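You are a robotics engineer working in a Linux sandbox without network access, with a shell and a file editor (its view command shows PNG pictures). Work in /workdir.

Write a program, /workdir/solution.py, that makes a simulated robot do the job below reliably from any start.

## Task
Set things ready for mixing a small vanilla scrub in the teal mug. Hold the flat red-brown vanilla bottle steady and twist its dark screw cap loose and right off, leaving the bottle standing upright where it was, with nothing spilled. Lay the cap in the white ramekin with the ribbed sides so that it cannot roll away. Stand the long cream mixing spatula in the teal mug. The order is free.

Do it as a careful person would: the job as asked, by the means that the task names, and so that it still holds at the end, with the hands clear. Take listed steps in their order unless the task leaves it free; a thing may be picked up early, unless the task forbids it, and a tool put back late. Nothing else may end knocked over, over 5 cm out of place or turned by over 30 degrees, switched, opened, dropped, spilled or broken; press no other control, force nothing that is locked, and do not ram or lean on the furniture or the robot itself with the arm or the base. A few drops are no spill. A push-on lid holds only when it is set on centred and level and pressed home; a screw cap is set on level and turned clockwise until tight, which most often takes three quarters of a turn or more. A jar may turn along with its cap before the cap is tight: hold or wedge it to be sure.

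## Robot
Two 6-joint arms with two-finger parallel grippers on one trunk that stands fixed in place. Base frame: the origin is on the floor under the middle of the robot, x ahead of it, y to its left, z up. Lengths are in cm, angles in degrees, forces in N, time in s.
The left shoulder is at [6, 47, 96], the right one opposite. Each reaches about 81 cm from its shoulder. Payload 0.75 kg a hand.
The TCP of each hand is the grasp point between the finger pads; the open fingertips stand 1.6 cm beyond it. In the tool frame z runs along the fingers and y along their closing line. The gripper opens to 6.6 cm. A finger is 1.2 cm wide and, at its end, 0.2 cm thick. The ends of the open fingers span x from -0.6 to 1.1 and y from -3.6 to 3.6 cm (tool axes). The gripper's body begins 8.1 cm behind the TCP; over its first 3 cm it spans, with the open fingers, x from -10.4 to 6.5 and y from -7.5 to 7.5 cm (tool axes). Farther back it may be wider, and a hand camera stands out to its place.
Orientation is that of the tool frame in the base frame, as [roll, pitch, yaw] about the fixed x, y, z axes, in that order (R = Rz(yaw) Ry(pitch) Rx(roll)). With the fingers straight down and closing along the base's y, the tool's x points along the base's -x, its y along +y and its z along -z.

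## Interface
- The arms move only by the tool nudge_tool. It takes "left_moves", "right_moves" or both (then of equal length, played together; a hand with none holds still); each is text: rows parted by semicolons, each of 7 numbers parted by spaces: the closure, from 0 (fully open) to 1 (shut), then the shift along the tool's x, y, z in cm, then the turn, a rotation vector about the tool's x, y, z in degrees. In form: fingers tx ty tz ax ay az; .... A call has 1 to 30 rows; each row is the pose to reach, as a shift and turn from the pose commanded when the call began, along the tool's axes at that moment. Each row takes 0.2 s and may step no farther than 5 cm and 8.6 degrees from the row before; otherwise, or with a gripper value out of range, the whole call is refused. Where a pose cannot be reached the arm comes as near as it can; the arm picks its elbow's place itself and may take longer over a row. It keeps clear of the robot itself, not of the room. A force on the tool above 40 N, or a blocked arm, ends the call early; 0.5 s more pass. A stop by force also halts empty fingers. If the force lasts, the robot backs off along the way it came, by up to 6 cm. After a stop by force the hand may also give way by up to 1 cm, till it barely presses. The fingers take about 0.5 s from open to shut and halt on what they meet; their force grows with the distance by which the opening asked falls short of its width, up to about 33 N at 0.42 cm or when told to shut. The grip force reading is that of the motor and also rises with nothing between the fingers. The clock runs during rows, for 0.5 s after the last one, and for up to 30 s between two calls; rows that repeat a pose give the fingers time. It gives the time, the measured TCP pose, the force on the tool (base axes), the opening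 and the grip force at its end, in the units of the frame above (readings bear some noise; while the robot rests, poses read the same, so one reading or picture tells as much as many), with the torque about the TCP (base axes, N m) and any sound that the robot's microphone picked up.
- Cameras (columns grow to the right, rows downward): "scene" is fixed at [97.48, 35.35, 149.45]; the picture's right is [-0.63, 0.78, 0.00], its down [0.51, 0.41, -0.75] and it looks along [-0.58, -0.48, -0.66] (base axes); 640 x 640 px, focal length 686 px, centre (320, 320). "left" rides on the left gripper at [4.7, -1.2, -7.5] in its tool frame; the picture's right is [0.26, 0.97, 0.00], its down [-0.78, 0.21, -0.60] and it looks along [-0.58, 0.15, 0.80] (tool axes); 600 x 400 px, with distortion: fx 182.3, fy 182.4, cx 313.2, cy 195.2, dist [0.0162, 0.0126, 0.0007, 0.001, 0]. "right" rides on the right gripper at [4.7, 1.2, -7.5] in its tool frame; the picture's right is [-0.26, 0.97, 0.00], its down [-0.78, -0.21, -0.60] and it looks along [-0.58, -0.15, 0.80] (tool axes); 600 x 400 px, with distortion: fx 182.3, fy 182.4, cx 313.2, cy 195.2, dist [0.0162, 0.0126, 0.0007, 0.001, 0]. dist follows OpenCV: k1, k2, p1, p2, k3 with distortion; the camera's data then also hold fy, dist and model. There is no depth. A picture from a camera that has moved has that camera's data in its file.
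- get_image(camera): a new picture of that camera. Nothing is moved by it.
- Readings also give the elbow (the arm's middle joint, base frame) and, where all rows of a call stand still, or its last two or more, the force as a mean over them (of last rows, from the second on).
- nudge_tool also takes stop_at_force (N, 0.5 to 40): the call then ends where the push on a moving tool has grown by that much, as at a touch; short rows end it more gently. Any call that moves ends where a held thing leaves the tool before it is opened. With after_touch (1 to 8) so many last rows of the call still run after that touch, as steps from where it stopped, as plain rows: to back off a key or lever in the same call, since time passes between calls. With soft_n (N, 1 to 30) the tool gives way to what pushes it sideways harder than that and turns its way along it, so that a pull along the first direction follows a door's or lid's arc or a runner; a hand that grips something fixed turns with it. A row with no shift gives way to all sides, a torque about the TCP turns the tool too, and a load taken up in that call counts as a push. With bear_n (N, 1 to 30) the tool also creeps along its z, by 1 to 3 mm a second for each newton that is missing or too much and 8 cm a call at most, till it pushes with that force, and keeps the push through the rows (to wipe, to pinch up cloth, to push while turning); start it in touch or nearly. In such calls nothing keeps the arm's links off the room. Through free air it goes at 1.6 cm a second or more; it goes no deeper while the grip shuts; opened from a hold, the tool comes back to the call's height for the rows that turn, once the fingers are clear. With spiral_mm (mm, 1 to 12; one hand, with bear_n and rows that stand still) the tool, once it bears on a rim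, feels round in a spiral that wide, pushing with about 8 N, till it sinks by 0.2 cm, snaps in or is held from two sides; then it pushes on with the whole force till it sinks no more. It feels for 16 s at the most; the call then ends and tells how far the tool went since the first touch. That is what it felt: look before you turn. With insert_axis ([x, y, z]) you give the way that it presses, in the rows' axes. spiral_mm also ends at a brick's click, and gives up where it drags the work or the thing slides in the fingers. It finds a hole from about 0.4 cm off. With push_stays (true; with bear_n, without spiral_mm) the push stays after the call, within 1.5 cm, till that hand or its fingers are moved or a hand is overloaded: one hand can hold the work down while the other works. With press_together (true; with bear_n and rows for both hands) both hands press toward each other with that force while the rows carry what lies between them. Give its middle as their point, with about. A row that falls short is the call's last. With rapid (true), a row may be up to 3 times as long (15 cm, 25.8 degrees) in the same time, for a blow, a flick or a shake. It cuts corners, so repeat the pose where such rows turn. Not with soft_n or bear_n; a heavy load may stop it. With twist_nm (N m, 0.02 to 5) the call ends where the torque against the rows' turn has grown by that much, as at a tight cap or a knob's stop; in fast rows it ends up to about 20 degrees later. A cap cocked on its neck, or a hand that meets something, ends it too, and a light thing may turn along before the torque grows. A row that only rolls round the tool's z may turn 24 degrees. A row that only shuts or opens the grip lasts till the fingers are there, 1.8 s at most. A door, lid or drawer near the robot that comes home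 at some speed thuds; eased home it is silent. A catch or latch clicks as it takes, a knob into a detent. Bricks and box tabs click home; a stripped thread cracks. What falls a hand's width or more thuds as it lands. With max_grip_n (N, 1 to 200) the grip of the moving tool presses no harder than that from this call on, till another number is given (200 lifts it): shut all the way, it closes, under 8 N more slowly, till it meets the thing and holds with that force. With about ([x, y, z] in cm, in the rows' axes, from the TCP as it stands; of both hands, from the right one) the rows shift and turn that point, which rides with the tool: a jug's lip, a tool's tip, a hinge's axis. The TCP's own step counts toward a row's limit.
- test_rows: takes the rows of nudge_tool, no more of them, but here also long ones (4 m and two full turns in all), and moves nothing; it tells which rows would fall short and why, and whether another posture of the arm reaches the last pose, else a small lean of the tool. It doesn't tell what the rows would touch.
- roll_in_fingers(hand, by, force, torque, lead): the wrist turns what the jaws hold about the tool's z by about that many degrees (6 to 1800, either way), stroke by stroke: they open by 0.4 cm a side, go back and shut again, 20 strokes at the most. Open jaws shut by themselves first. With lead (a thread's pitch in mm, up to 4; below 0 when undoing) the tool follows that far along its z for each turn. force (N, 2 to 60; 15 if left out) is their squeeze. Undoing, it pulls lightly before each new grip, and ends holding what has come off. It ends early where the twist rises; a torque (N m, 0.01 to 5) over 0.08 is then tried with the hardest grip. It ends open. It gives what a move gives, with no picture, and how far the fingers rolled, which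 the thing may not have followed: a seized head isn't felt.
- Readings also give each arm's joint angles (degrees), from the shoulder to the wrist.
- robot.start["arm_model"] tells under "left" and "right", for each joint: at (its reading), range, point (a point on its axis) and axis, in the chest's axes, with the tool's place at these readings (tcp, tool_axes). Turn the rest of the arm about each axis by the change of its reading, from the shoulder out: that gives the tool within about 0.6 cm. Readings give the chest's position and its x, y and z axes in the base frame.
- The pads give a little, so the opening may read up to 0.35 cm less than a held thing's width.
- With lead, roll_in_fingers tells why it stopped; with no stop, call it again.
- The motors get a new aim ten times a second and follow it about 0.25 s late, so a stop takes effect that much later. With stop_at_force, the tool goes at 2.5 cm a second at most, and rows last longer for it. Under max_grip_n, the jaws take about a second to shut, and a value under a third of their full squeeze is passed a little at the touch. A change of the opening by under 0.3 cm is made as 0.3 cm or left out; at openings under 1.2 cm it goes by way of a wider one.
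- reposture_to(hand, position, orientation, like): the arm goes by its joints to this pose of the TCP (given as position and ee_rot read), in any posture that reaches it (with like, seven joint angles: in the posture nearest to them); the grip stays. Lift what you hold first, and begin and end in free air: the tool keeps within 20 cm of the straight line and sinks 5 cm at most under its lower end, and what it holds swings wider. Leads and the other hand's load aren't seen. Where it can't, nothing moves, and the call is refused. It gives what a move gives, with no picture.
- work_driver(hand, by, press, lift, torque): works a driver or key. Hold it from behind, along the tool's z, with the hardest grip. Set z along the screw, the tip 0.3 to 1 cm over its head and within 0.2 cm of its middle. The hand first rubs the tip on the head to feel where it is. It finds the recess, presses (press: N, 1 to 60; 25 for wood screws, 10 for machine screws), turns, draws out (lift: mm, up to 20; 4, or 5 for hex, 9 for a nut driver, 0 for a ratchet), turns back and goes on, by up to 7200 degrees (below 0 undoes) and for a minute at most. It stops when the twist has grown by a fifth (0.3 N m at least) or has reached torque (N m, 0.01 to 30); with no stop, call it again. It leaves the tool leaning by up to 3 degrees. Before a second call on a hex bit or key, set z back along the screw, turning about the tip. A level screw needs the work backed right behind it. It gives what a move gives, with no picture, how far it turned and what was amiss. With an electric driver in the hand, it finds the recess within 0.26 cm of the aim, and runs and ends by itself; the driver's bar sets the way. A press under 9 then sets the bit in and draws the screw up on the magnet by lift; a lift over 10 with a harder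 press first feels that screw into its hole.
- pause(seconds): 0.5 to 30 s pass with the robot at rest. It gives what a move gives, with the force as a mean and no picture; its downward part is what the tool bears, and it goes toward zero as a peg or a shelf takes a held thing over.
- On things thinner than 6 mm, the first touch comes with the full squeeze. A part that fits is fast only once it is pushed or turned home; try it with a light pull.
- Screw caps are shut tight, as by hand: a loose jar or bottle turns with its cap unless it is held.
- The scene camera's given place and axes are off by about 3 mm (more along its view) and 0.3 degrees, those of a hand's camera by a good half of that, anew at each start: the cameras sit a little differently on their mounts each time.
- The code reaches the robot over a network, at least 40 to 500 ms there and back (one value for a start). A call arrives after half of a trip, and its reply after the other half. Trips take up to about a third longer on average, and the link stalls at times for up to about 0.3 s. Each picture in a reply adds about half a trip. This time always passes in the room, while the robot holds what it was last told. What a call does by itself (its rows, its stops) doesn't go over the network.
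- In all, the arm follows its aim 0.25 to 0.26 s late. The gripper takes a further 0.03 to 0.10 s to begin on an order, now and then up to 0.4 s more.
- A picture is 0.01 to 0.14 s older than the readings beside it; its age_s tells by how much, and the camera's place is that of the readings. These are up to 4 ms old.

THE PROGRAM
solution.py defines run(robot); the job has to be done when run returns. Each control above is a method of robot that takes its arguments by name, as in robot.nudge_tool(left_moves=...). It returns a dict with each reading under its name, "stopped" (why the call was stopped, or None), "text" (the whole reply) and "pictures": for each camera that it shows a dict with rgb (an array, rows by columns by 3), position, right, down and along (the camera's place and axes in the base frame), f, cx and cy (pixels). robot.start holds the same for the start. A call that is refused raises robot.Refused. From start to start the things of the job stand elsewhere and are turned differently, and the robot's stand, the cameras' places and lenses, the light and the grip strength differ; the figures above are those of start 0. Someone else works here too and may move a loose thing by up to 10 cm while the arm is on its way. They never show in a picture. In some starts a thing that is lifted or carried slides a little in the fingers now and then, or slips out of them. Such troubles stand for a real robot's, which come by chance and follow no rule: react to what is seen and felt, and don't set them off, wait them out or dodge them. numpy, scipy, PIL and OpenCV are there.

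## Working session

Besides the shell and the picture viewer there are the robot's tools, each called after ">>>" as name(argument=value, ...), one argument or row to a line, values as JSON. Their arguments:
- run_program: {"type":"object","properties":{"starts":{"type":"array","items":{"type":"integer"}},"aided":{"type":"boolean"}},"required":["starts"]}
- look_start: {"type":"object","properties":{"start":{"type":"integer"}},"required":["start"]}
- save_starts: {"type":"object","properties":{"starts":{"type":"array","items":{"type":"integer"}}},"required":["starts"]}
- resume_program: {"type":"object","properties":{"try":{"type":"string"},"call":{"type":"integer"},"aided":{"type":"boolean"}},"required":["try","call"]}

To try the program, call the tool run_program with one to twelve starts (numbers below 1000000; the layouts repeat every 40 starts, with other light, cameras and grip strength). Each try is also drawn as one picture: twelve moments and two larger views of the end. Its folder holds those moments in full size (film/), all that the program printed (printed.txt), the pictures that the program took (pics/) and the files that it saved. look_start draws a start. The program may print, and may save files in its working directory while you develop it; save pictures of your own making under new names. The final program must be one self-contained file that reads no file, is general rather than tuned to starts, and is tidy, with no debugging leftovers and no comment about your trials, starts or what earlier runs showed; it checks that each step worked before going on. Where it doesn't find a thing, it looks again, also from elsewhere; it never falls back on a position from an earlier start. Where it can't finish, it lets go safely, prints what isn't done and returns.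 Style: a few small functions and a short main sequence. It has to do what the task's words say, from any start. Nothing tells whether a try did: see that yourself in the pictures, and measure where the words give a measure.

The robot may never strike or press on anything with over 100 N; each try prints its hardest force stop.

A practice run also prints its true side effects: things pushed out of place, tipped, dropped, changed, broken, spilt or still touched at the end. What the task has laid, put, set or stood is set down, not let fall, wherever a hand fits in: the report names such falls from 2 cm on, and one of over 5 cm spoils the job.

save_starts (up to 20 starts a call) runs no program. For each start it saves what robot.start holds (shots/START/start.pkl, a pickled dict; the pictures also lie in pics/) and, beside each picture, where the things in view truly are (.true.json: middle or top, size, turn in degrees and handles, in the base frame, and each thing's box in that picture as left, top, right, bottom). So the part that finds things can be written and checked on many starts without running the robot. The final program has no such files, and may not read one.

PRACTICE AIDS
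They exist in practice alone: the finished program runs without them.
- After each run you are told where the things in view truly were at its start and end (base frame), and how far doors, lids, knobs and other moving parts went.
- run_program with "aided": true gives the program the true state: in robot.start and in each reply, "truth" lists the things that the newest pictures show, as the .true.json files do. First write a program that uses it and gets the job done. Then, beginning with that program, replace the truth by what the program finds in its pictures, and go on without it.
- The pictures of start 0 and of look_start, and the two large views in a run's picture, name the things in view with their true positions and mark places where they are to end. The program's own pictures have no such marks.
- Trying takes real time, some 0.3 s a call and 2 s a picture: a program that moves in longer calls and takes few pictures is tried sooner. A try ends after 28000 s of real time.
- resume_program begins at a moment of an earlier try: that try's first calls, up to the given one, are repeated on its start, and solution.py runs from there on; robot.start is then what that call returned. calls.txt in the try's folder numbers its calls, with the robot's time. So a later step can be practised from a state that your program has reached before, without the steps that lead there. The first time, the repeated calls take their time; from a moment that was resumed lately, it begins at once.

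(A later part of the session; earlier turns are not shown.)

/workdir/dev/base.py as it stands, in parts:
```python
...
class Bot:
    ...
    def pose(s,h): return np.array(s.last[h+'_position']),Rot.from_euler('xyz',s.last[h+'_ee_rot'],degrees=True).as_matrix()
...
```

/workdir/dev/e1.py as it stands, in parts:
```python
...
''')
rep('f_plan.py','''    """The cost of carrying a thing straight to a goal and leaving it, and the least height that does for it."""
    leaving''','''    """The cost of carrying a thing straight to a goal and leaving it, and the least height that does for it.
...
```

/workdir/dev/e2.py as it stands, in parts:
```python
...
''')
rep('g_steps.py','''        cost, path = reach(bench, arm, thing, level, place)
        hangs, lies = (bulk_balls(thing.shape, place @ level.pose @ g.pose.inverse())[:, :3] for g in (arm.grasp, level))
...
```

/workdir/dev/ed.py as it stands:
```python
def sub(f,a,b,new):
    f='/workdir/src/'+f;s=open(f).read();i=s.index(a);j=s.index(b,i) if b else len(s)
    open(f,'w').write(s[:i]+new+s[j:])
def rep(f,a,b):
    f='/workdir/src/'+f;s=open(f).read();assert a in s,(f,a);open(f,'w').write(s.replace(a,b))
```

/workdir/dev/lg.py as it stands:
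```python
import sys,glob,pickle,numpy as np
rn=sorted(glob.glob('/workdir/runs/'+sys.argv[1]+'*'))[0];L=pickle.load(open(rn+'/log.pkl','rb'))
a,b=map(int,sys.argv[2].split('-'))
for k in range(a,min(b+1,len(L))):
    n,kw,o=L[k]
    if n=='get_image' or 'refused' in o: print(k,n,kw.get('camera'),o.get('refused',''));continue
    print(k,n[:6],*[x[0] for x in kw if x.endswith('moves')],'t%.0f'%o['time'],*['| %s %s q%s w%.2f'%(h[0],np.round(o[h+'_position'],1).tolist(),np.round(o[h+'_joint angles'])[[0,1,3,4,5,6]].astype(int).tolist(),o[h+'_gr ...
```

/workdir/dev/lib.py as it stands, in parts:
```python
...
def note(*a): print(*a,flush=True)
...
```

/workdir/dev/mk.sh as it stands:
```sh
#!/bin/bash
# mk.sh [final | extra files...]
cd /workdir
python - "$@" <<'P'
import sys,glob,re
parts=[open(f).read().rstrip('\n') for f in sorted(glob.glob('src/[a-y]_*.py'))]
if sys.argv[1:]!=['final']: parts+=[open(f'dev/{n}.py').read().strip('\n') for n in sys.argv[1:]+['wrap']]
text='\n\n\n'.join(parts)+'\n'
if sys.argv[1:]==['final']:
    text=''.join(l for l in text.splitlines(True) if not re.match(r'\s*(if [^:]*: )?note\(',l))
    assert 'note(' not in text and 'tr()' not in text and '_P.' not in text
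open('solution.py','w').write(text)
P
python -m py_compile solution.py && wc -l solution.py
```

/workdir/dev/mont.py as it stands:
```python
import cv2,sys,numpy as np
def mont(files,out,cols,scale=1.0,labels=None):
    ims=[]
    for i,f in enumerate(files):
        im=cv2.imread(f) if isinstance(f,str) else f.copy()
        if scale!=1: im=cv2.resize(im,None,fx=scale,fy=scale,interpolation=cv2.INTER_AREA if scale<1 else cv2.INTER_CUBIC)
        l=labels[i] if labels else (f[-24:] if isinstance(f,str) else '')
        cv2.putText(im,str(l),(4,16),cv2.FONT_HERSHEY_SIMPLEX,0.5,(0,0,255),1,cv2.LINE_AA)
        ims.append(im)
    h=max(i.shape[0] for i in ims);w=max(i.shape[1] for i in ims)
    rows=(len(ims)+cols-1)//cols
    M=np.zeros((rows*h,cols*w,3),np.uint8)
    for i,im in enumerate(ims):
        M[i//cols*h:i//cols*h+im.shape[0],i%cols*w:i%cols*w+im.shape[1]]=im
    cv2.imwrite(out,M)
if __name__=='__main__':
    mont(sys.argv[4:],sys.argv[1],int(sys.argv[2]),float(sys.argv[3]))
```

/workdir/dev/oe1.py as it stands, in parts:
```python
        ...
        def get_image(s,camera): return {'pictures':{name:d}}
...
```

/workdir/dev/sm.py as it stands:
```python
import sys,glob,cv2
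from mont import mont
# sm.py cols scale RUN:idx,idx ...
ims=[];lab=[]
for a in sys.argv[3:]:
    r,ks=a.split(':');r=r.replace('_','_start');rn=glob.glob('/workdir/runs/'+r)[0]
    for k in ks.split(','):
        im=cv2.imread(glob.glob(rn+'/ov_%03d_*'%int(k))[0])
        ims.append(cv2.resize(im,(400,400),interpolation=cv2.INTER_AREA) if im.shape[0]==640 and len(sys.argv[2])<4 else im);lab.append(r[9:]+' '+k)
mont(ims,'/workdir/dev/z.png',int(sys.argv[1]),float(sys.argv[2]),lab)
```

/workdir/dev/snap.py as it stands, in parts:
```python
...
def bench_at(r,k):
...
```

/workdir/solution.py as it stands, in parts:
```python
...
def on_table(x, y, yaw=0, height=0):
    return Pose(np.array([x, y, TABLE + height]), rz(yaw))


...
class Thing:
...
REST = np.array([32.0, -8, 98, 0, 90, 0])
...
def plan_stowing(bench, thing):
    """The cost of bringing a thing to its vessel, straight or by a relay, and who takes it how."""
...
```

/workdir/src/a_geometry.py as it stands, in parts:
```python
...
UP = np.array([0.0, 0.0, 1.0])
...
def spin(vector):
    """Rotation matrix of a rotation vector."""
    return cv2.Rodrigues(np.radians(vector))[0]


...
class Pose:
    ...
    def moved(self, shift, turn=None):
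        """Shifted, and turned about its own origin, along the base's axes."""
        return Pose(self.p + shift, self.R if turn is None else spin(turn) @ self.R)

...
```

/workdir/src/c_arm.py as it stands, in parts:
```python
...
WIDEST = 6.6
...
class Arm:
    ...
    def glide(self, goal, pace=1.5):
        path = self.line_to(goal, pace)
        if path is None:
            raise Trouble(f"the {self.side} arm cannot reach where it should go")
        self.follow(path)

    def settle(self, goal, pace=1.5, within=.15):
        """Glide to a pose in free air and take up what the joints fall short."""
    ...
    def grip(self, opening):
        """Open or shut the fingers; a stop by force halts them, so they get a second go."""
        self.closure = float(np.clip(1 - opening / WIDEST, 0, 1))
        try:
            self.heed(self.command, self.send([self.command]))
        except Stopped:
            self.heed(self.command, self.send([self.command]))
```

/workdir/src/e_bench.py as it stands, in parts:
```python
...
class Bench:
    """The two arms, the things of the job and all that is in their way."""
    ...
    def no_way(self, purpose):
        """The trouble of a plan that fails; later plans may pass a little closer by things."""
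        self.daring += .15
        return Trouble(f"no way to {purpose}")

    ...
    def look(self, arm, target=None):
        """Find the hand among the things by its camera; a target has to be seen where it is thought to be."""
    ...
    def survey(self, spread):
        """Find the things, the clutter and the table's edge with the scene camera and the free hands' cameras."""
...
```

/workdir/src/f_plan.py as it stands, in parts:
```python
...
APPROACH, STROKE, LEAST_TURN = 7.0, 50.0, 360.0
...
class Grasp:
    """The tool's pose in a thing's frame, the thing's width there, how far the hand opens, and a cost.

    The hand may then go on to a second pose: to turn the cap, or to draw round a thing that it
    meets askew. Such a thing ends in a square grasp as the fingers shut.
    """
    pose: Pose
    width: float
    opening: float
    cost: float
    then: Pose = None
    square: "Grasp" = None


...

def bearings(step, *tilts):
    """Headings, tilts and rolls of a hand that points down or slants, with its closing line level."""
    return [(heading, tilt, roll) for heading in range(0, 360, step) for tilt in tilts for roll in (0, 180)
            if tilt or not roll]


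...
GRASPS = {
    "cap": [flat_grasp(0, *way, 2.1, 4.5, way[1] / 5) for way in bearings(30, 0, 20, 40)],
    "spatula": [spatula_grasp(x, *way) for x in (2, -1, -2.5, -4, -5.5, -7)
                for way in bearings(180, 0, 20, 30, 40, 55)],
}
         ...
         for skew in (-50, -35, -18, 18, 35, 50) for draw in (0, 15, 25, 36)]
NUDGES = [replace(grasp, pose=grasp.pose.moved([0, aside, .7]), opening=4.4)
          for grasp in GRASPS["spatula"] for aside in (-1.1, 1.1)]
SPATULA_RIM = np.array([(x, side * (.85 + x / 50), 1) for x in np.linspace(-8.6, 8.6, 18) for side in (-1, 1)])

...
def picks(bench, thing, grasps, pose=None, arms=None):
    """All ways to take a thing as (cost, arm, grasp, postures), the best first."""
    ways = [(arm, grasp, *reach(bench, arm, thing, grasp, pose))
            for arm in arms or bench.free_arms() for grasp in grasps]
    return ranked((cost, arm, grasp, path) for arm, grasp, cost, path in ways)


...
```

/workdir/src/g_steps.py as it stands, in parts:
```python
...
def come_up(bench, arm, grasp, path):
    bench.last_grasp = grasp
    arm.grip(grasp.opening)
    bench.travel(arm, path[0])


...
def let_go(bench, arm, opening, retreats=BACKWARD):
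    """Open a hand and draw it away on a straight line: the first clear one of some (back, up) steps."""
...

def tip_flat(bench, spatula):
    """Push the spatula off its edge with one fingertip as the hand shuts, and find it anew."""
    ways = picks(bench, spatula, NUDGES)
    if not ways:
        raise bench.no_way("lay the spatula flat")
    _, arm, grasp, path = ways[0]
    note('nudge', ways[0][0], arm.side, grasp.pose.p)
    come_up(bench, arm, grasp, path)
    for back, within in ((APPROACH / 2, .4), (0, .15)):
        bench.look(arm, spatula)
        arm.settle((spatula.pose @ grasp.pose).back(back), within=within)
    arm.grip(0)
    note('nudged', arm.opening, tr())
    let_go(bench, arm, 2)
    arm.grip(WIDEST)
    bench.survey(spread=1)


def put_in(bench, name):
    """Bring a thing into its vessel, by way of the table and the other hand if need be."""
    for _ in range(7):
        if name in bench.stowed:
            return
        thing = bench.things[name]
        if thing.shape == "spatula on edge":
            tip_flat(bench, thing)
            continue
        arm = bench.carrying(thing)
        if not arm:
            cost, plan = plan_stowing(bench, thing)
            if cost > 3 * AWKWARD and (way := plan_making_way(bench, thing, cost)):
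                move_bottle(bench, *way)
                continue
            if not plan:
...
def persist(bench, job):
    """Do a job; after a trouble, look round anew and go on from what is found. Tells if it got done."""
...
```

View /workdir/dev/z.png

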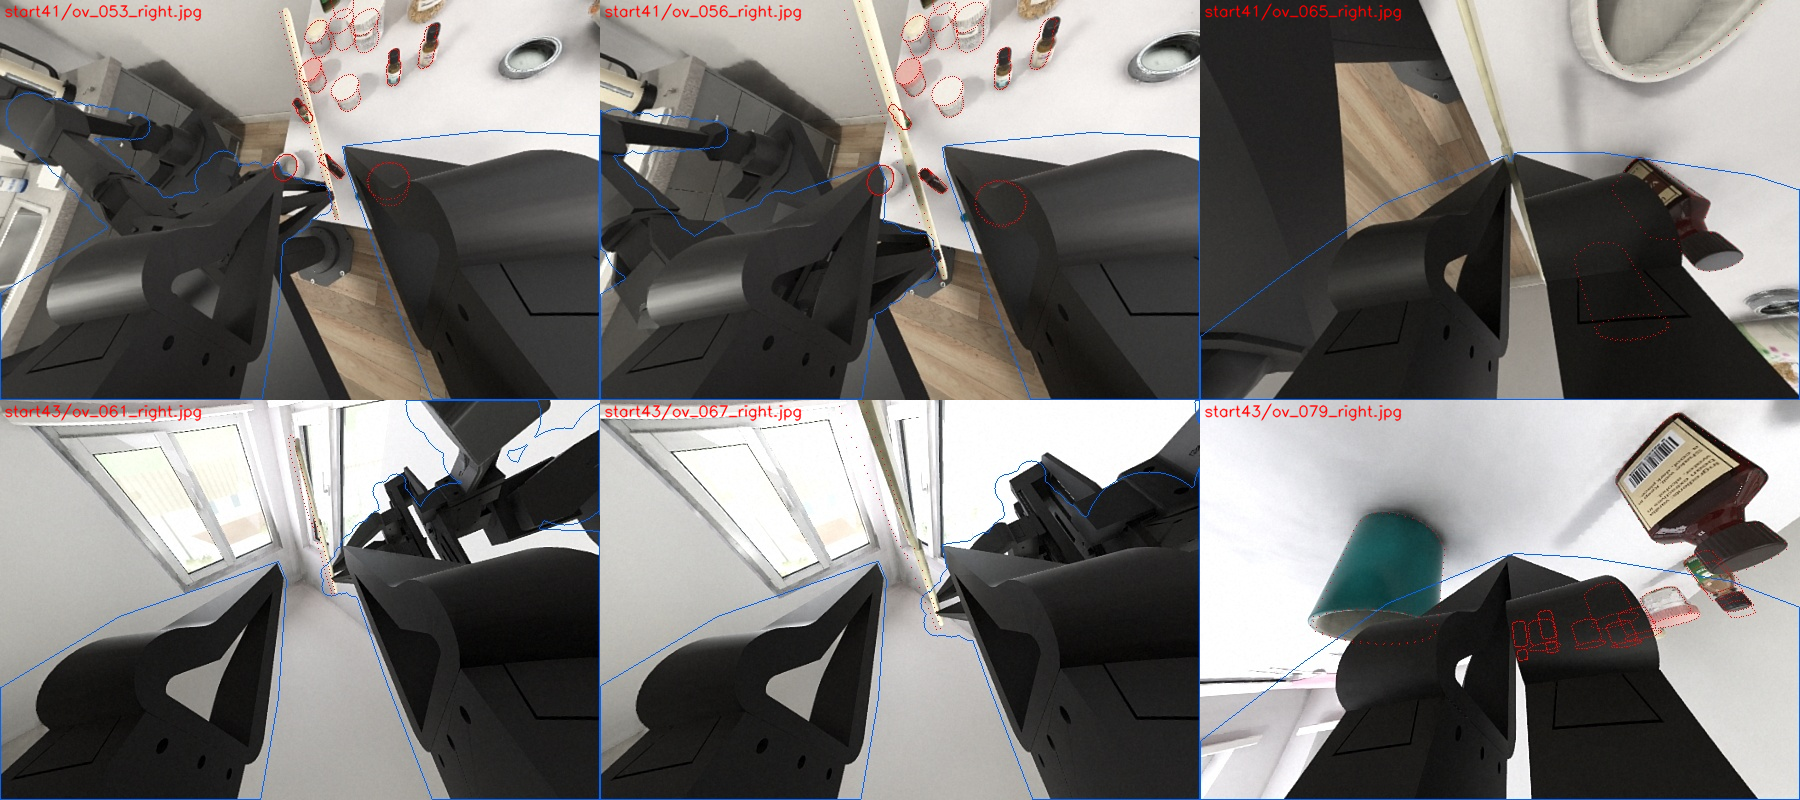

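```bash
cd /workdir && awk -F'[][]' '$2>=79 && $2<=135' runs/048_start41/notes.txt | cut -c1-220; cd dev; python lg.py 048_start41 107-124 right | cut -c1-180; python sm.py 3 1.00 048_41:79,111,113,$(ls ../runs/048_start41 | grep ov_ | cut -c4-6 | awk '$1>113' | head -3 | sed 's/^0*//' | paste -sd,)
```

```text
[79] stood ext [45.2, 3.2, 81.1] -81.0 cap [45.2, 3.2, 85.8] -81.0 pat [32.2, 1.7, 76.9] 132.0
[82] swing right [-0.1 -1.3  0.2  0.  -0.2 -0.1]
[83] find mug 1 1.0200218040217282 ('mug', array([51.94, -9.62, 76.  ]), np.float64(1.0507487096735395))
[83] find bottle 1 0.937057788030467 ('capped bottle', array([44.91,  3.2 , 76.  ]), np.float64(100.2501593398517))
[83] find ramekin 1 1.050938329342545 ('ramekin', array([34.11, 13.16, 76.  ]), np.float64(-1.3241405839666818))
[83] find spatula 1 0.8387641994406237 ('spatula', array([31.3,  1.3, 76. ]), np.float64(133.0484241960857))
[85] swing left [-0.01 -0.03 -0.43 -0.03 -0.15  0.06]
[86] look left [-0.54  0.18 -0.47  1.03  3.25 -3.43  0.26  0.08  0.22  0.2   0.37  0.18] None
[88] swing left [ 0.01  0.08  0.04 -0.14 -0.06 -0.18]
[89] look left [-0.51  0.25 -0.55  1.01  3.26 -3.46  0.4   0.19  0.32  0.08  0.58 -0.16] None
[91] swing left [ 0.14 -0.12  0.1  -0.21  0.11  0.29]
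[92] look left [-0.5   0.27 -0.56  1.01  3.28 -3.48  0.38  0.17  0.33  0.2   0.48 -0.16] None
[95] swing left [-0.1 -1.   0.   0.   0.1 -0.4]
[97] swing right [ 0.    0.03  0.    0.12 -0.19 -0.16]
[98] look right [ 0.29  0.17  0.01 -0.38  0.35  3.1  -0.22 -0.2   0.15 -0.2  -0.04  0.18] None
[100] swing right [ 0.01  0.26 -0.63  0.2   0.33 -0.  ]
[101] look right [ 0.29  0.14  0.06 -0.39  0.37  3.1  -0.15 -0.12  0.    0.07 -0.17  0.21] None
[103] swing right [-0.12 -0.26  0.23  0.06 -0.17  0.12]
[104] look right [ 0.3   0.18  0.01 -0.46  0.36  3.14 -0.13 -0.2   0.06 -0.02 -0.08  0.13] None
[107] swing right [-0.4 -0.9 -0.1  0.1 -0.2 -0.2]
[107] doubtful ['spatula']
[107] find spatula 9 0.9882433462222947 ('spatula on edge', array([31.83,  1.61, 76.  ]), np.float64(132.4706397910421))
[107] nudge 1.0819418109160022 right [-3.95  1.1   2.3 ]
[110] swing right [ 0.07 -0.04  0.18  0.06 -0.41  0.18]
[111] look right [ 0.28  0.24 -0.12 -0.43  0.37  3.14 -0.13 -0.22 -0.08  0.01 -0.01  0.11] [31.82  1.46 76.  ]
[111] missing? right spatula on edge 69 0.99
[113] look right [ 0.26  0.26 -0.17 -0.43  0.39  3.14 -0.14 -0.23 -0.19  0.16 -0.07  0.06] [31.8   1.49 76.  ]
[113] missing? right spatula on edge 68 0.98
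[116] nudged 0.38 ext [45.2, 3.2, 81.1] -81.0 cap [45.2, 3.2, 85.8] -81.0 pat [31.3, 1.0, 77.0] 131.0
[118] let_go [2.11 3.04 3.43 6.04 8.54]
[122] swing right [ 0.2 -1.  -0.2 -0.2  0.1  0.2]
[123] find mug 1 1.0367606081105292 ('mug', array([51.94, -9.62, 76.  ]), np.float64(0.7312991731661753))
[123] find bottle 1 0.9389845658801348 ('capped bottle', array([44.91,  3.21, 76.  ]), np.float64(100.23115557872566))
[123] find ramekin 1 1.0493057492358528 ('ramekin', array([34.11, 13.16, 76.  ]), np.float64(-1.6409872922170223))
[123] find spatula 1 0.9040396657160094 ('spatula', array([30.34,  0.63, 76.  ]), np.float64(132.75025254636816))
[125] swing left [ 0.05  0.17 -0.67 -0.1   0.01  0.29]
[126] look left [-0.55  0.3  -0.55  0.99  3.24 -3.5   0.48  0.06  0.32  0.14  0.74 -0.01] None
[128] swing left [ 0.07  0.35 -0.22 -0.02  0.38 -0.12]
[129] look left [-0.54  0.33 -0.6   0.94  3.26 -3.55  0.53  0.16  0.39  0.05  0.93 -0.36] None
[131] swing left [-0.09  0.06 -0.37 -0.04 -0.11  0.2 ]
[132] look left [-0.52  0.34 -0.63  0.93  3.25 -3.53  0.47  0.18  0.4   0.02  0.95 -0.12] None
[135] swing left [ 0.1 -0.7  0.   0.   0.   0. ]
107 repost t165 | r [32.9, -30.4, 107.1] q[32, -9, 98, 0, 90, 0] w6.53 
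108 nudge_ r t196 | r [32.7, -30.5, 107.1] q[32, -9, 98, 0, 90, 0] w4.43 
109 nudge_ r t200 | r [33.9, -1.9, 85.2] q[58, 42, 66, 1, 72, -77] w4.43 
110 repost t201 | r [34.0, -1.7, 85.4] q[58, 42, 66, 1, 72, -77] w4.43 
111 get_image right 
112 nudge_ r t202 | r [33.9, -1.9, 82.2] q[58, 44, 69, 0, 67, -76] w4.43 
113 get_image right 
114 nudge_ r t204 | r [33.9, -2.0, 78.6] q[58, 47, 70, 0, 63, -76] w4.43 
115 nudge_ r t205 | r [33.8, -2.0, 78.6] q[58, 47, 69, 0, 63, -76] w4.43 
116 nudge_ r t207 | r [33.9, -2.0, 78.7] q[58, 47, 69, 0, 64, -76] w0.38 
117 nudge_ r t208 | r [33.9, -1.9, 78.7] q[58, 47, 69, 0, 64, -76] w0.38 
118 nudge_ r t209 | r [33.9, -1.9, 78.7] q[58, 47, 69, 0, 64, -76] w1.98 
119 nudge_ r t211 | r [33.9, -2.0, 86.1] q[58, 41, 66, 0, 73, -77] w1.98 
120 nudge_ r t212 | r [33.9, -2.0, 86.2] q[58, 41, 65, 0, 73, -77] w6.61 
121 nudge_ r t216 | r [32.8, -30.2, 107.3] q[32, -9, 98, 0, 90, 0] w6.61 
122 repost t216 | r [32.8, -30.2, 107.2] q[32, -9, 98, 0, 90, 0] w6.61 
123 get_image scene 
124 nudge_ l t223 | r [32.7, -30.3, 107.2] q[32, -9, 98, 0, 90, 0] w6.61 
```

View /workdir/dev/z.png

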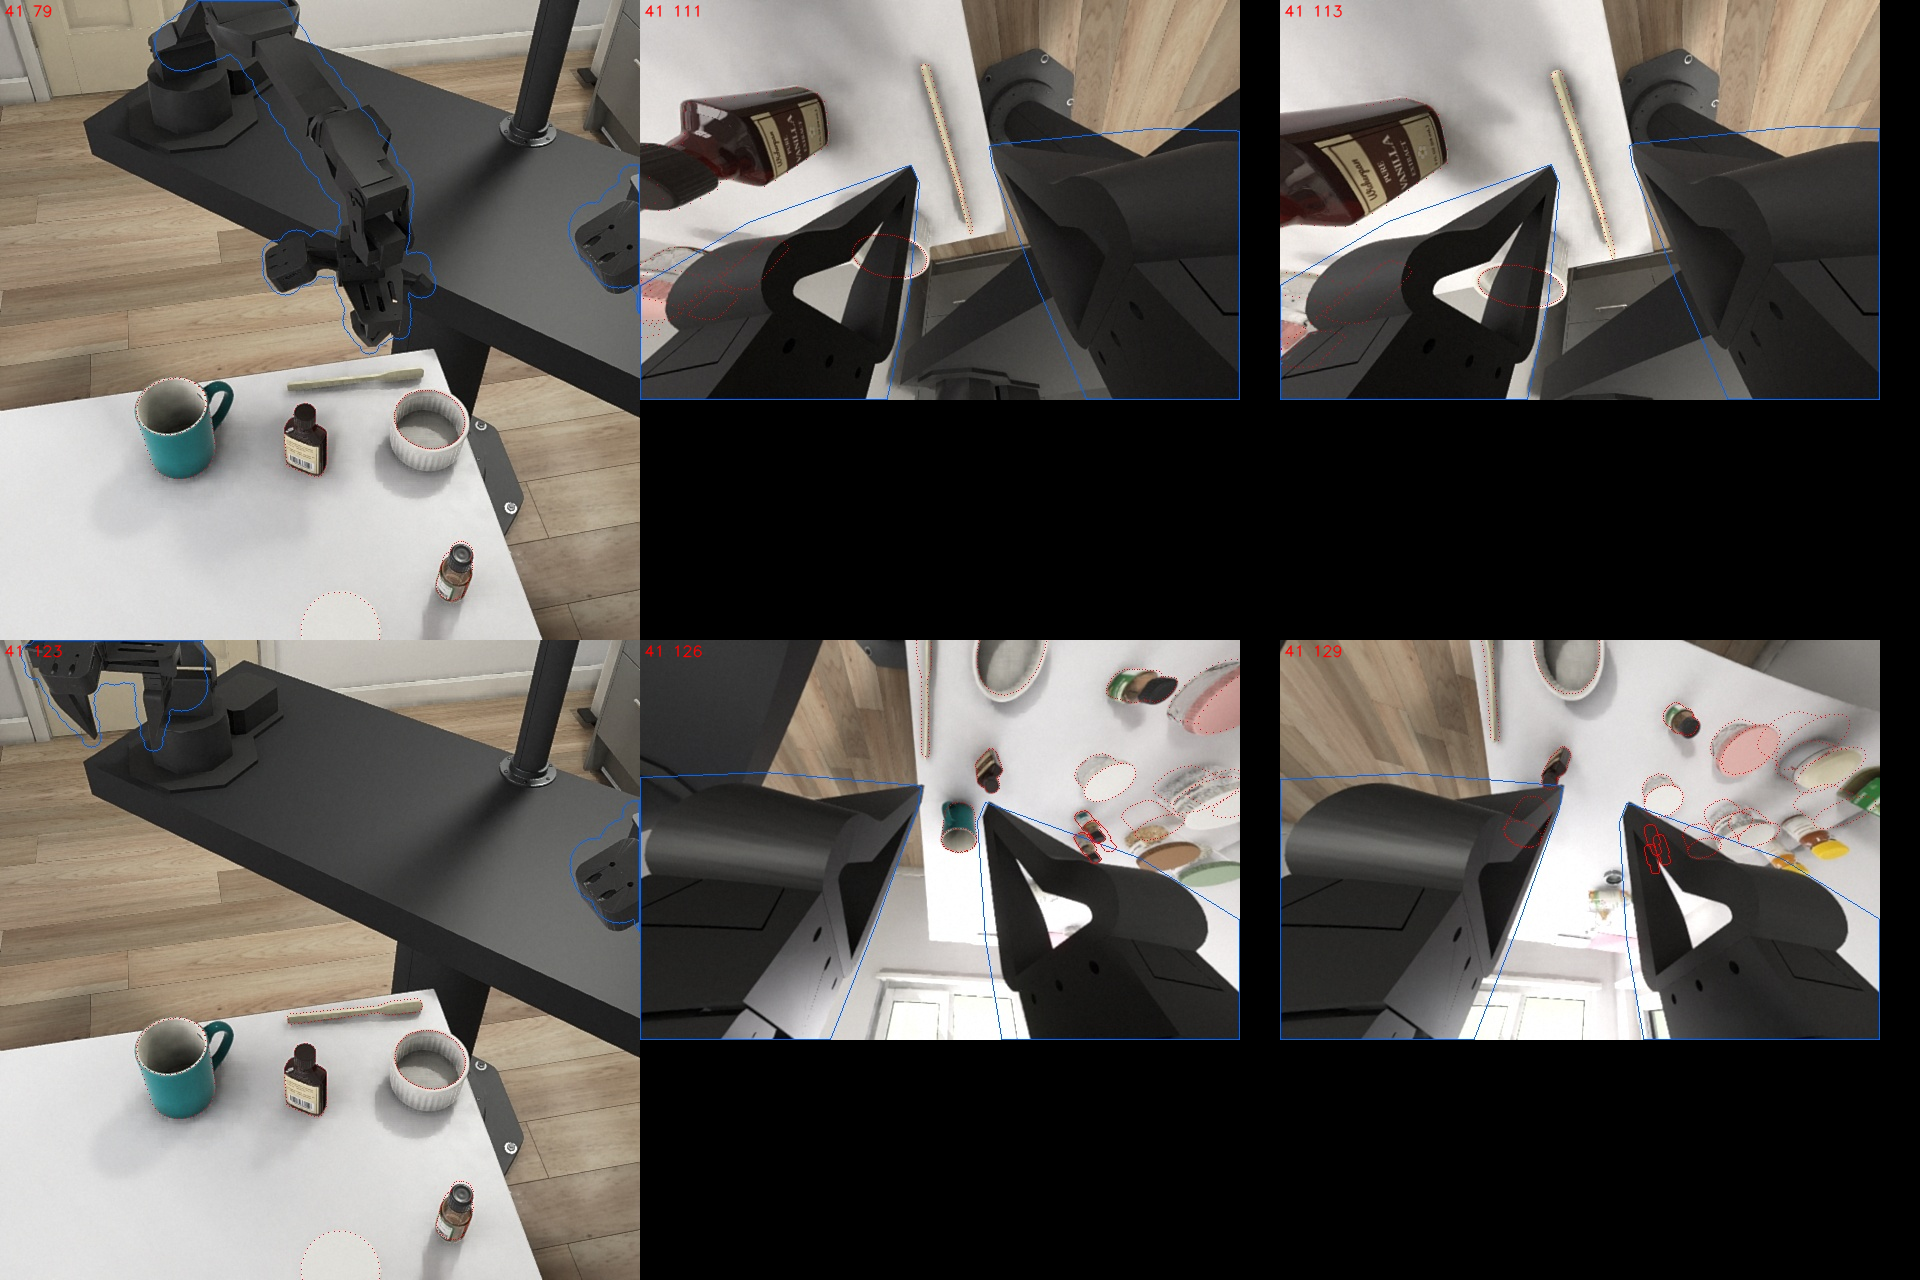

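```bash
cd /workdir/dev && grep -c nudged ../runs/048_start41/notes.txt; grep nudged ../runs/048_start41/notes.txt | cut -c1-140; sed -n 76,86p ../runs/048_start41/calls.txt; python - <<'E'
from ed import *
sub('f_plan.py','NUDGES =','SPATULA_RIM','''LEANS = [lean_grasp(grasp, lean) for grasp in GRASPS["spatula"] for lean in (-35., 35.)]
''')
rep('f_plan.py','def bearings(','''def lean_grasp(grasp, lean):
    """The spatula by its faces as it stands on its edge; the hand then leans it over, just clear of the table."""
    pinch = grasp.pose.moved(.6 * UP)
    return replace(grasp, pose=pinch, then=Pose(.5 * UP, spin([lean, 0, 0])) @ pinch)


def bearings(''')
rep('f_plan.py','''to turn the cap, or to draw round a thing that it
    meets askew. Such a thing ends in a square grasp as the fingers shut.''','''to turn the cap, to lean a thing over, or to draw round
    a thing that it meets askew. Such a thing ends in a square grasp as the fingers shut.''')
sub('g_steps.py','def tip_flat','def put_in','''def lay_flat(bench, spatula):
    """Pinch the spatula where it stands on its edge, lean it over so that it lies down, and find it anew."""
    ways = picks(bench, spatula, LEANS)
    if not ways:
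        raise bench.no_way("lay the spatula flat")
    _, arm, grasp, path = ways[0]
    note('lean', ways[0][0], arm.side, grasp.pose.p)
    come_up(bench, arm, grasp, path)
    for back, within in ((APPROACH / 2, .4), (0, .15)):
        bench.look(arm, spatula)
        arm.settle((spatula.pose @ grasp.pose).back(back), within=within)
    arm.grip(0)
    note('pinched', arm.opening, tr())
    arm.glide(spatula.pose @ grasp.then, .8)
    let_go(bench, arm, 3)
    arm.grip(WIDEST)
    bench.survey(spread=1)
    note('leant', tr())


''')
rep('g_steps.py','tip_flat(bench, thing)','lay_flat(bench, thing)')
E
cat > after_cap.py <<'E'
def run(robot):
    start = dict(robot.pause(seconds=.5))
    start["pictures"] = {c: robot.get_image(camera=c)["pictures"][c] for c in ("left", "right", "scene")}
    robot.start = start; robot.log[0] = ("start", {}, start)
    bench = Bench(robot)
    print(persist(bench, stand_spatula))
E
cd .. && bash dev/mk.sh after_cap
```

```text
4
[116] nudged 0.38 ext [45.2, 3.2, 81.1] -81.0 cap [45.2, 3.2, 85.8] -81.0 pat [31.3, 1.0, 77.0] 131.0
[158] nudged 0.38 ext [45.2, 3.2, 81.1] -81.0 cap [45.2, 3.2, 85.8] -81.0 pat [30.3, 0.2, 77.0] 131.0
[198] nudged 0.4 ext [45.2, 3.2, 81.1] -81.0 cap [45.2, 3.2, 85.8] -81.0 pat [29.6, -0.4, 77.0] 131.0
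[237] nudged 0.38 ext [45.2, 3.2, 81.1] -81.0 cap [45.2, 3.2, 85.8] -81.0 pat [28.6, -1.1, 76.7] 131.0
76 118.1 s nudge_tool
77 119.2 s nudge_tool
78 123.2 s nudge_tool
79 123.3 s get_image
80 124.6 s nudge_tool
81 129.1 s nudge_tool
82 129.9 s reposture_to
83 130.0 s get_image
84 137.2 s nudge_tool
85 138.1 s reposture_to
86 138.2 s get_image
1902 solution.py
```

>>> resume_program(
  try="048_start41",
  call=82,
  aided=true,
)

```text
start 41: the program ran to its end; ended at 320 s after 115 calls; force stops 0; side effects: none; picture: runs/049_start41/film.png
truly, at the start (base frame, cm): vanilla extract bottle middle [45.2, 3.2, 81.1], turned -81.0 degrees; vanilla cap middle [45.2, 3.2, 85.8], turned -81.0 degrees; table ramekin top [34.5, 13.2, 76.8], turned -156.0 degrees; mixing spatula middle [47.5, 18.1, 76.2], turned 132.0 degrees; mug middle [50.5, -9.1, 80.7], turned 164.0 degrees; lid middle [48.8, 24.0, 83.4], turned -25.0 degrees; eucalyptus oil bottle middle [48.8, 24.0, 80.0], turned -25.0 degrees; ramekin middle [34.5, 13.2, 78.3], turned -156.0 degrees; gift jar lid middle [57.6, 31.5, 81.1], turned -5.0 degrees; gift jar lid middle [60.5, 18.0, 81.1], turned -45.0 degrees; small gift jar middle [57.6, 31.5, 78.8], turned -5.0 degrees; small gift jar middle [60.5, 18.0, 78.8], turned -45.0 degrees; lid middle [71.8, 13.1, 83.4], turned -60.0 degrees
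truly, at the end (base frame, cm): vanilla extract bottle middle [45.2, 3.2, 81.1], turned -81.0 degrees; vanilla cap middle [45.2, 3.2, 85.8], turned -81.0 degrees; table ramekin top [34.5, 13.2, 76.8], turned -156.0 degrees; mixing spatula middle [52.0, -7.6, 83.8], turned -81.0 degrees; mug middle [50.5, -9.1, 80.7], turned 164.0 degrees; lid middle [48.8, 24.0, 83.4], turned -25.0 degrees; eucalyptus oil bottle middle [48.8, 24.0, 80.0], turned -25.0 degrees; ramekin middle [34.5, 13.2, 78.3], turned -156.0 degrees; gift jar lid middle [57.6, 31.5, 81.1], turned -5.0 degrees; small gift jar middle [57.6, 31.5, 78.8], turned -5.0 degrees; gift jar lid middle [60.5, 18.0, 81.1], turned -45.0 degrees; small gift jar middle [60.5, 18.0, 78.8], turned -45.0 degrees
truly, parts that move: dial turns from 0 (shut) to 355 (open) degrees: 0 at the start, 0 to 0 on the way, 0 at the end
True
```

```bash
cd /workdir && cp final_v2.py solution.py; grep -v "swing\|check\|look" runs/049_start41/notes.txt | cut -c1-200
```

```text
[5] find mug 1 1.0182046184969393 ('mug', array([51.94, -9.61, 76.  ]), np.float64(0.8104229367670897))
[5] find bottle 1 0.9362000922235276 ('capped bottle', array([44.91,  3.2 , 76.  ]), np.float64(100.2579737945404))
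[5] find ramekin 1 1.049284470101473 ('ramekin', array([34.11, 13.16, 76.  ]), np.float64(-1.683357821646938))
[5] find spatula 1 0.834231379383295 ('spatula', array([31.29,  1.29, 76.  ]), np.float64(133.27737826985972))
[29] doubtful ['spatula']
[29] find spatula 9 1.0004640602140031 ('spatula on edge', array([31.81,  1.63, 76.  ]), np.float64(132.4651550398294))
[29] lean 2.151434567537046 left [-3.5  -0.    2.34]
[33] missing? left spatula on edge 30 0.93
[35] missing? left spatula on edge 33 0.94
[39] pinched 0.38 ext [45.2, 3.2, 81.1] -81.0 cap [45.2, 3.2, 85.8] -81.0 pat [32.2, 1.7, 77.0] 131.0
[42] let_go [1.68 2.2  2.56 4.15 6.14]
[47] find mug 1 1.0260233813225266 ('mug', array([51.94, -9.62, 76.  ]), np.float64(0.5231867447504341))
[47] find bottle 1 0.9401789528581073 ('capped bottle', array([44.91,  3.21, 76.  ]), np.float64(100.22581573577146))
[47] find ramekin 1 1.0487199561817422 ('ramekin', array([34.11, 13.16, 76.  ]), np.float64(-1.6050545509036074))
[47] find spatula 1 1.0838673450262646 ('spatula', array([31.25,  1.1 , 76.  ]), np.float64(135.5675178380875))
[71] doubtful []
[71] leant ext [45.2, 3.2, 81.1] -81.0 cap [45.2, 3.2, 85.8] -81.0 pat [31.7, 1.2, 76.2] 135.0
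[71] plan_stowing 2.3 spatula ('right', np.float64(-4.0), np.float64(0.0), None, None)
[76] missing? right spatula 68 1.00
[78] missing? right spatula 67 0.99
[83] missing? right spatula 66 0.99
[84] touch 0.6 -0.3716892474788409 [4.2, 6.6, 8.5]
[85] touch 1 -0.3714735401842404 [6.3, 7.3, 14.2]
[85] at [ 0.21  0.17 -0.37  0.39 -0.52 -0.08]
[86] took spatula 1.15 [ 0.09  0.14 -0.28  0.3  -0.47  0.22] ext [45.2, 3.2, 81.1] -81.0 cap [45.2, 3.2, 85.8] -81.0 pat [31.7, 1.2, 76.3] 135.0
[90] hanging [0. 0.] 0.00 [1457.  434. 5384.] [1457.  434. 5384.]
[90] put_in 0.8 inf None
[96] hanging [ 0.  -1.5] 0.10 [ 582.  -79. 5247.] [ 595.   38. 5397.]
[105] stow [-0.22  0.01 -0.69 -0.51  0.52  0.28] ext [45.2, 3.2, 81.1] -81.0 cap [45.2, 3.2, 85.8] -81.0 pat [51.5, -7.3, 85.3] -83.0
[107] let_go [1.1  3.19 2.69 3.25 7.44]
[114] spatula_in right 0.78196186
[115] cpu 69
```

View /workdir/runs/049_start41/film.png

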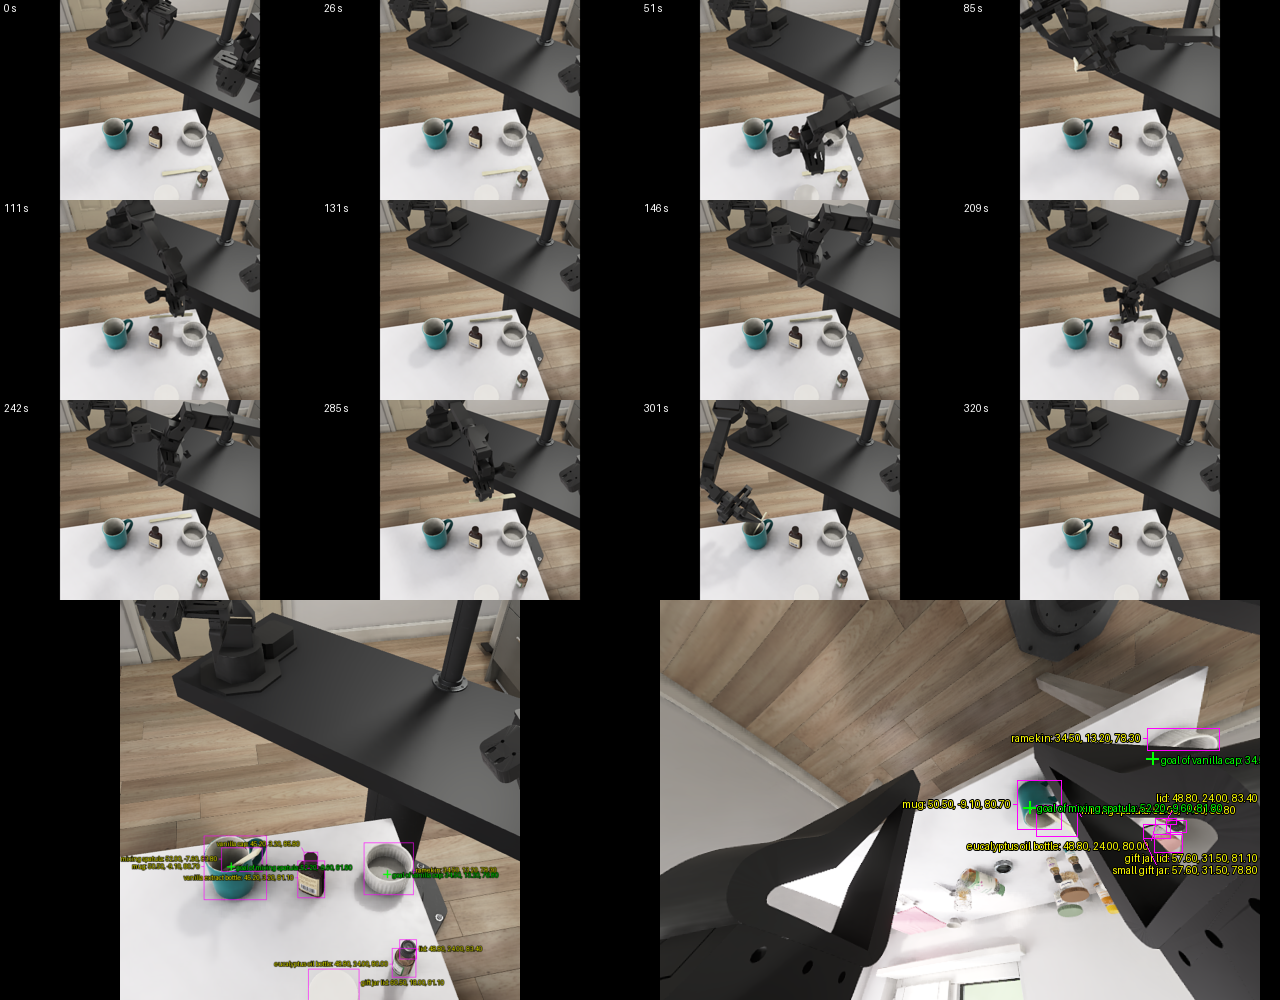

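```bash
cd /workdir/dev && python - <<'E'
from snap import *
b,s=bench_at('047_start428',29)
t=b.things['spatula']=Thing('spatula on edge',on_table(55.39,13.35,25.8))
for a in b.arms.values(): a.q=REST.copy()
w=picks(b,t,LEANS);print(len(w),[(round(c,1),a.side,g.pose.p.round(1).tolist(),g.then.p.round(1).tolist()) for c,a,g,_ in w[:3]])
for dy in (-.7,.7):
    t=b.things['spatula']=Thing('spatula',on_table(55.39,13.35,25.8)@Pose(np.array([0,dy,0]),np.eye(3)));print(plan_stowing(b,t)[0])
E
cd .. && bash dev/mk.sh final && python dev/lint.py | grep -v "undefined top\|unused \[\]"; diff final_v2.py solution.py; cp solution.py final_v3.py; cp -r src src_bak49; md5sum solution.py
```

```text
4 [(np.float64(13.4), 'left', [-2.6, 0.0, 2.2], [-2.6, 1.3, 2.3]), (np.float64(14.5), 'left', [-2.4, 0.0, 2.2], [-2.4, 1.3, 2.3]), (np.float64(53.1), 'left', [-1.0, 0.0, 2.2], [-1.0, 1.3, 2.3])]
plan_stowing 9.2 spatula ('left', np.float64(-5.0), np.float64(20.0), None, None)
9.206524370272373
plan_stowing 9.2 spatula ('left', np.float64(-5.0), np.float64(20.0), None, None)
9.213029638324594
1798 solution.py
unused top []
attrs never read set()
big align 35
big put_in 28
217a218,219
>     "spatula on edge": Shape((7.8, 0, 1, 2, False), "cream",
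>                              tuple(part[:, [0, 2, 1]] + [0, -.15, .9] for part in SPATULA)),
405a408,414
> def blends_in(view, thing):
>     """Tell if much of a dark thing's outline lies against dark ground, where it cannot show."""
>     _, normals, pixels = outline_in_sight(view, thing)
>     ground = view.pick(view.cues["dark"], pixels + 3 * normals)
>     return SHAPES[thing.shape].cue == "dark" and np.mean(ground > -2.5) > .45
> 
> 
464c473,474
< YAWS = {"capped bottle": range(0, 180, 30), "bottle": range(0, 180, 30), "spatula": range(0, 360, 6)}
---
> YAWS = {"capped bottle": range(0, 180, 30), "bottle": range(0, 180, 30),
>         "spatula": range(0, 360, 6), "spatula on edge": range(0, 360, 6)}
878c888
<             thing.shape == "spatula" or np.linalg.norm(other.pose.p - view.camera.p) < far)])
---
>             SHAPES[thing.shape].cue == "cream" or np.linalg.norm(other.pose.p - view.camera.p) < far)])
901c911
<             if seen > .4:
---
>             if seen > .4 and not blends_in(clear, twin):
923,925c933,940
<             if len(views) > 1 and backed < PLAIN and self.in_vessel(views, name):
<                 self.stowed.add(name)
<             elif backed > (LIKELY if len(views) > 1 else PLAIN):
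---
>             if len(views) > 1 and backed < PLAIN:
>                 if self.in_vessel(views, name):
>                     self.stowed.add(name)
>                     continue
>                 if name == "spatula":
>                     on_edge = locate(views, "spatula on edge", others)
>                     thing, backed = on_edge if on_edge[1] > backed else (thing, backed)
>             if backed > (LIKELY if len(views) > 1 else PLAIN):
1029,1030c1044,1045
<     The hand may then go on to a second pose: to turn the cap, or to draw round a thing that it
<     meets askew. Such a thing ends in a square grasp as the fingers shut.
---
>     The hand may then go on to a second pose: to turn the cap, to lean a thing over, or to draw round
>     a thing that it meets askew. Such a thing ends in a square grasp as the fingers shut.
1077a1093,1098
> def lean_grasp(grasp, lean):
>     """The spatula by its faces as it stands on its edge; the hand then leans it over, just clear of the table."""
>     pinch = grasp.pose.moved(.6 * UP)
>     return replace(grasp, pose=pinch, then=Pose(.5 * UP, spin([lean, 0, 0])) @ pinch)
> 
> 
1095a1117
> LEANS = [lean_grasp(grasp, lean) for grasp in GRASPS["spatula"] for lean in (-35., 35.)]
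1497a1520,1536
> def lay_flat(bench, spatula):
>     """Pinch the spatula where it stands on its edge, lean it over so that it lies down, and find it anew."""
>     ways = picks(bench, spatula, LEANS)
>     if not ways:
>         raise bench.no_way("lay the spatula flat")
>     _, arm, grasp, path = ways[0]
>     come_up(bench, arm, grasp, path)
>     for back, within in ((APPROACH / 2, .4), (0, .15)):
>         bench.look(arm, spatula)
>         arm.settle((spatula.pose @ grasp.pose).back(back), within=within)
>     arm.grip(0)
>     arm.glide(spatula.pose @ grasp.then, .8)
>     let_go(bench, arm, 3)
>     arm.grip(WIDEST)
>     bench.survey(spread=1)
> 
> 
1503a1543,1545
>         if thing.shape == "spatula on edge":
>             lay_flat(bench, thing)
>             continue
aa04d31cb80aa4aaa72099d006a32cab  solution.py
```

```bash
cd /workdir && md5sum solution.py final_v3.py && wc -l solution.py && ls runs | tail -5
```

```text
aa04d31cb80aa4aaa72099d006a32cab  solution.py
aa04d31cb80aa4aaa72099d006a32cab  final_v3.py
1798 solution.py
047_start428
048_start41
048_start43
048_start46
049_start41
```

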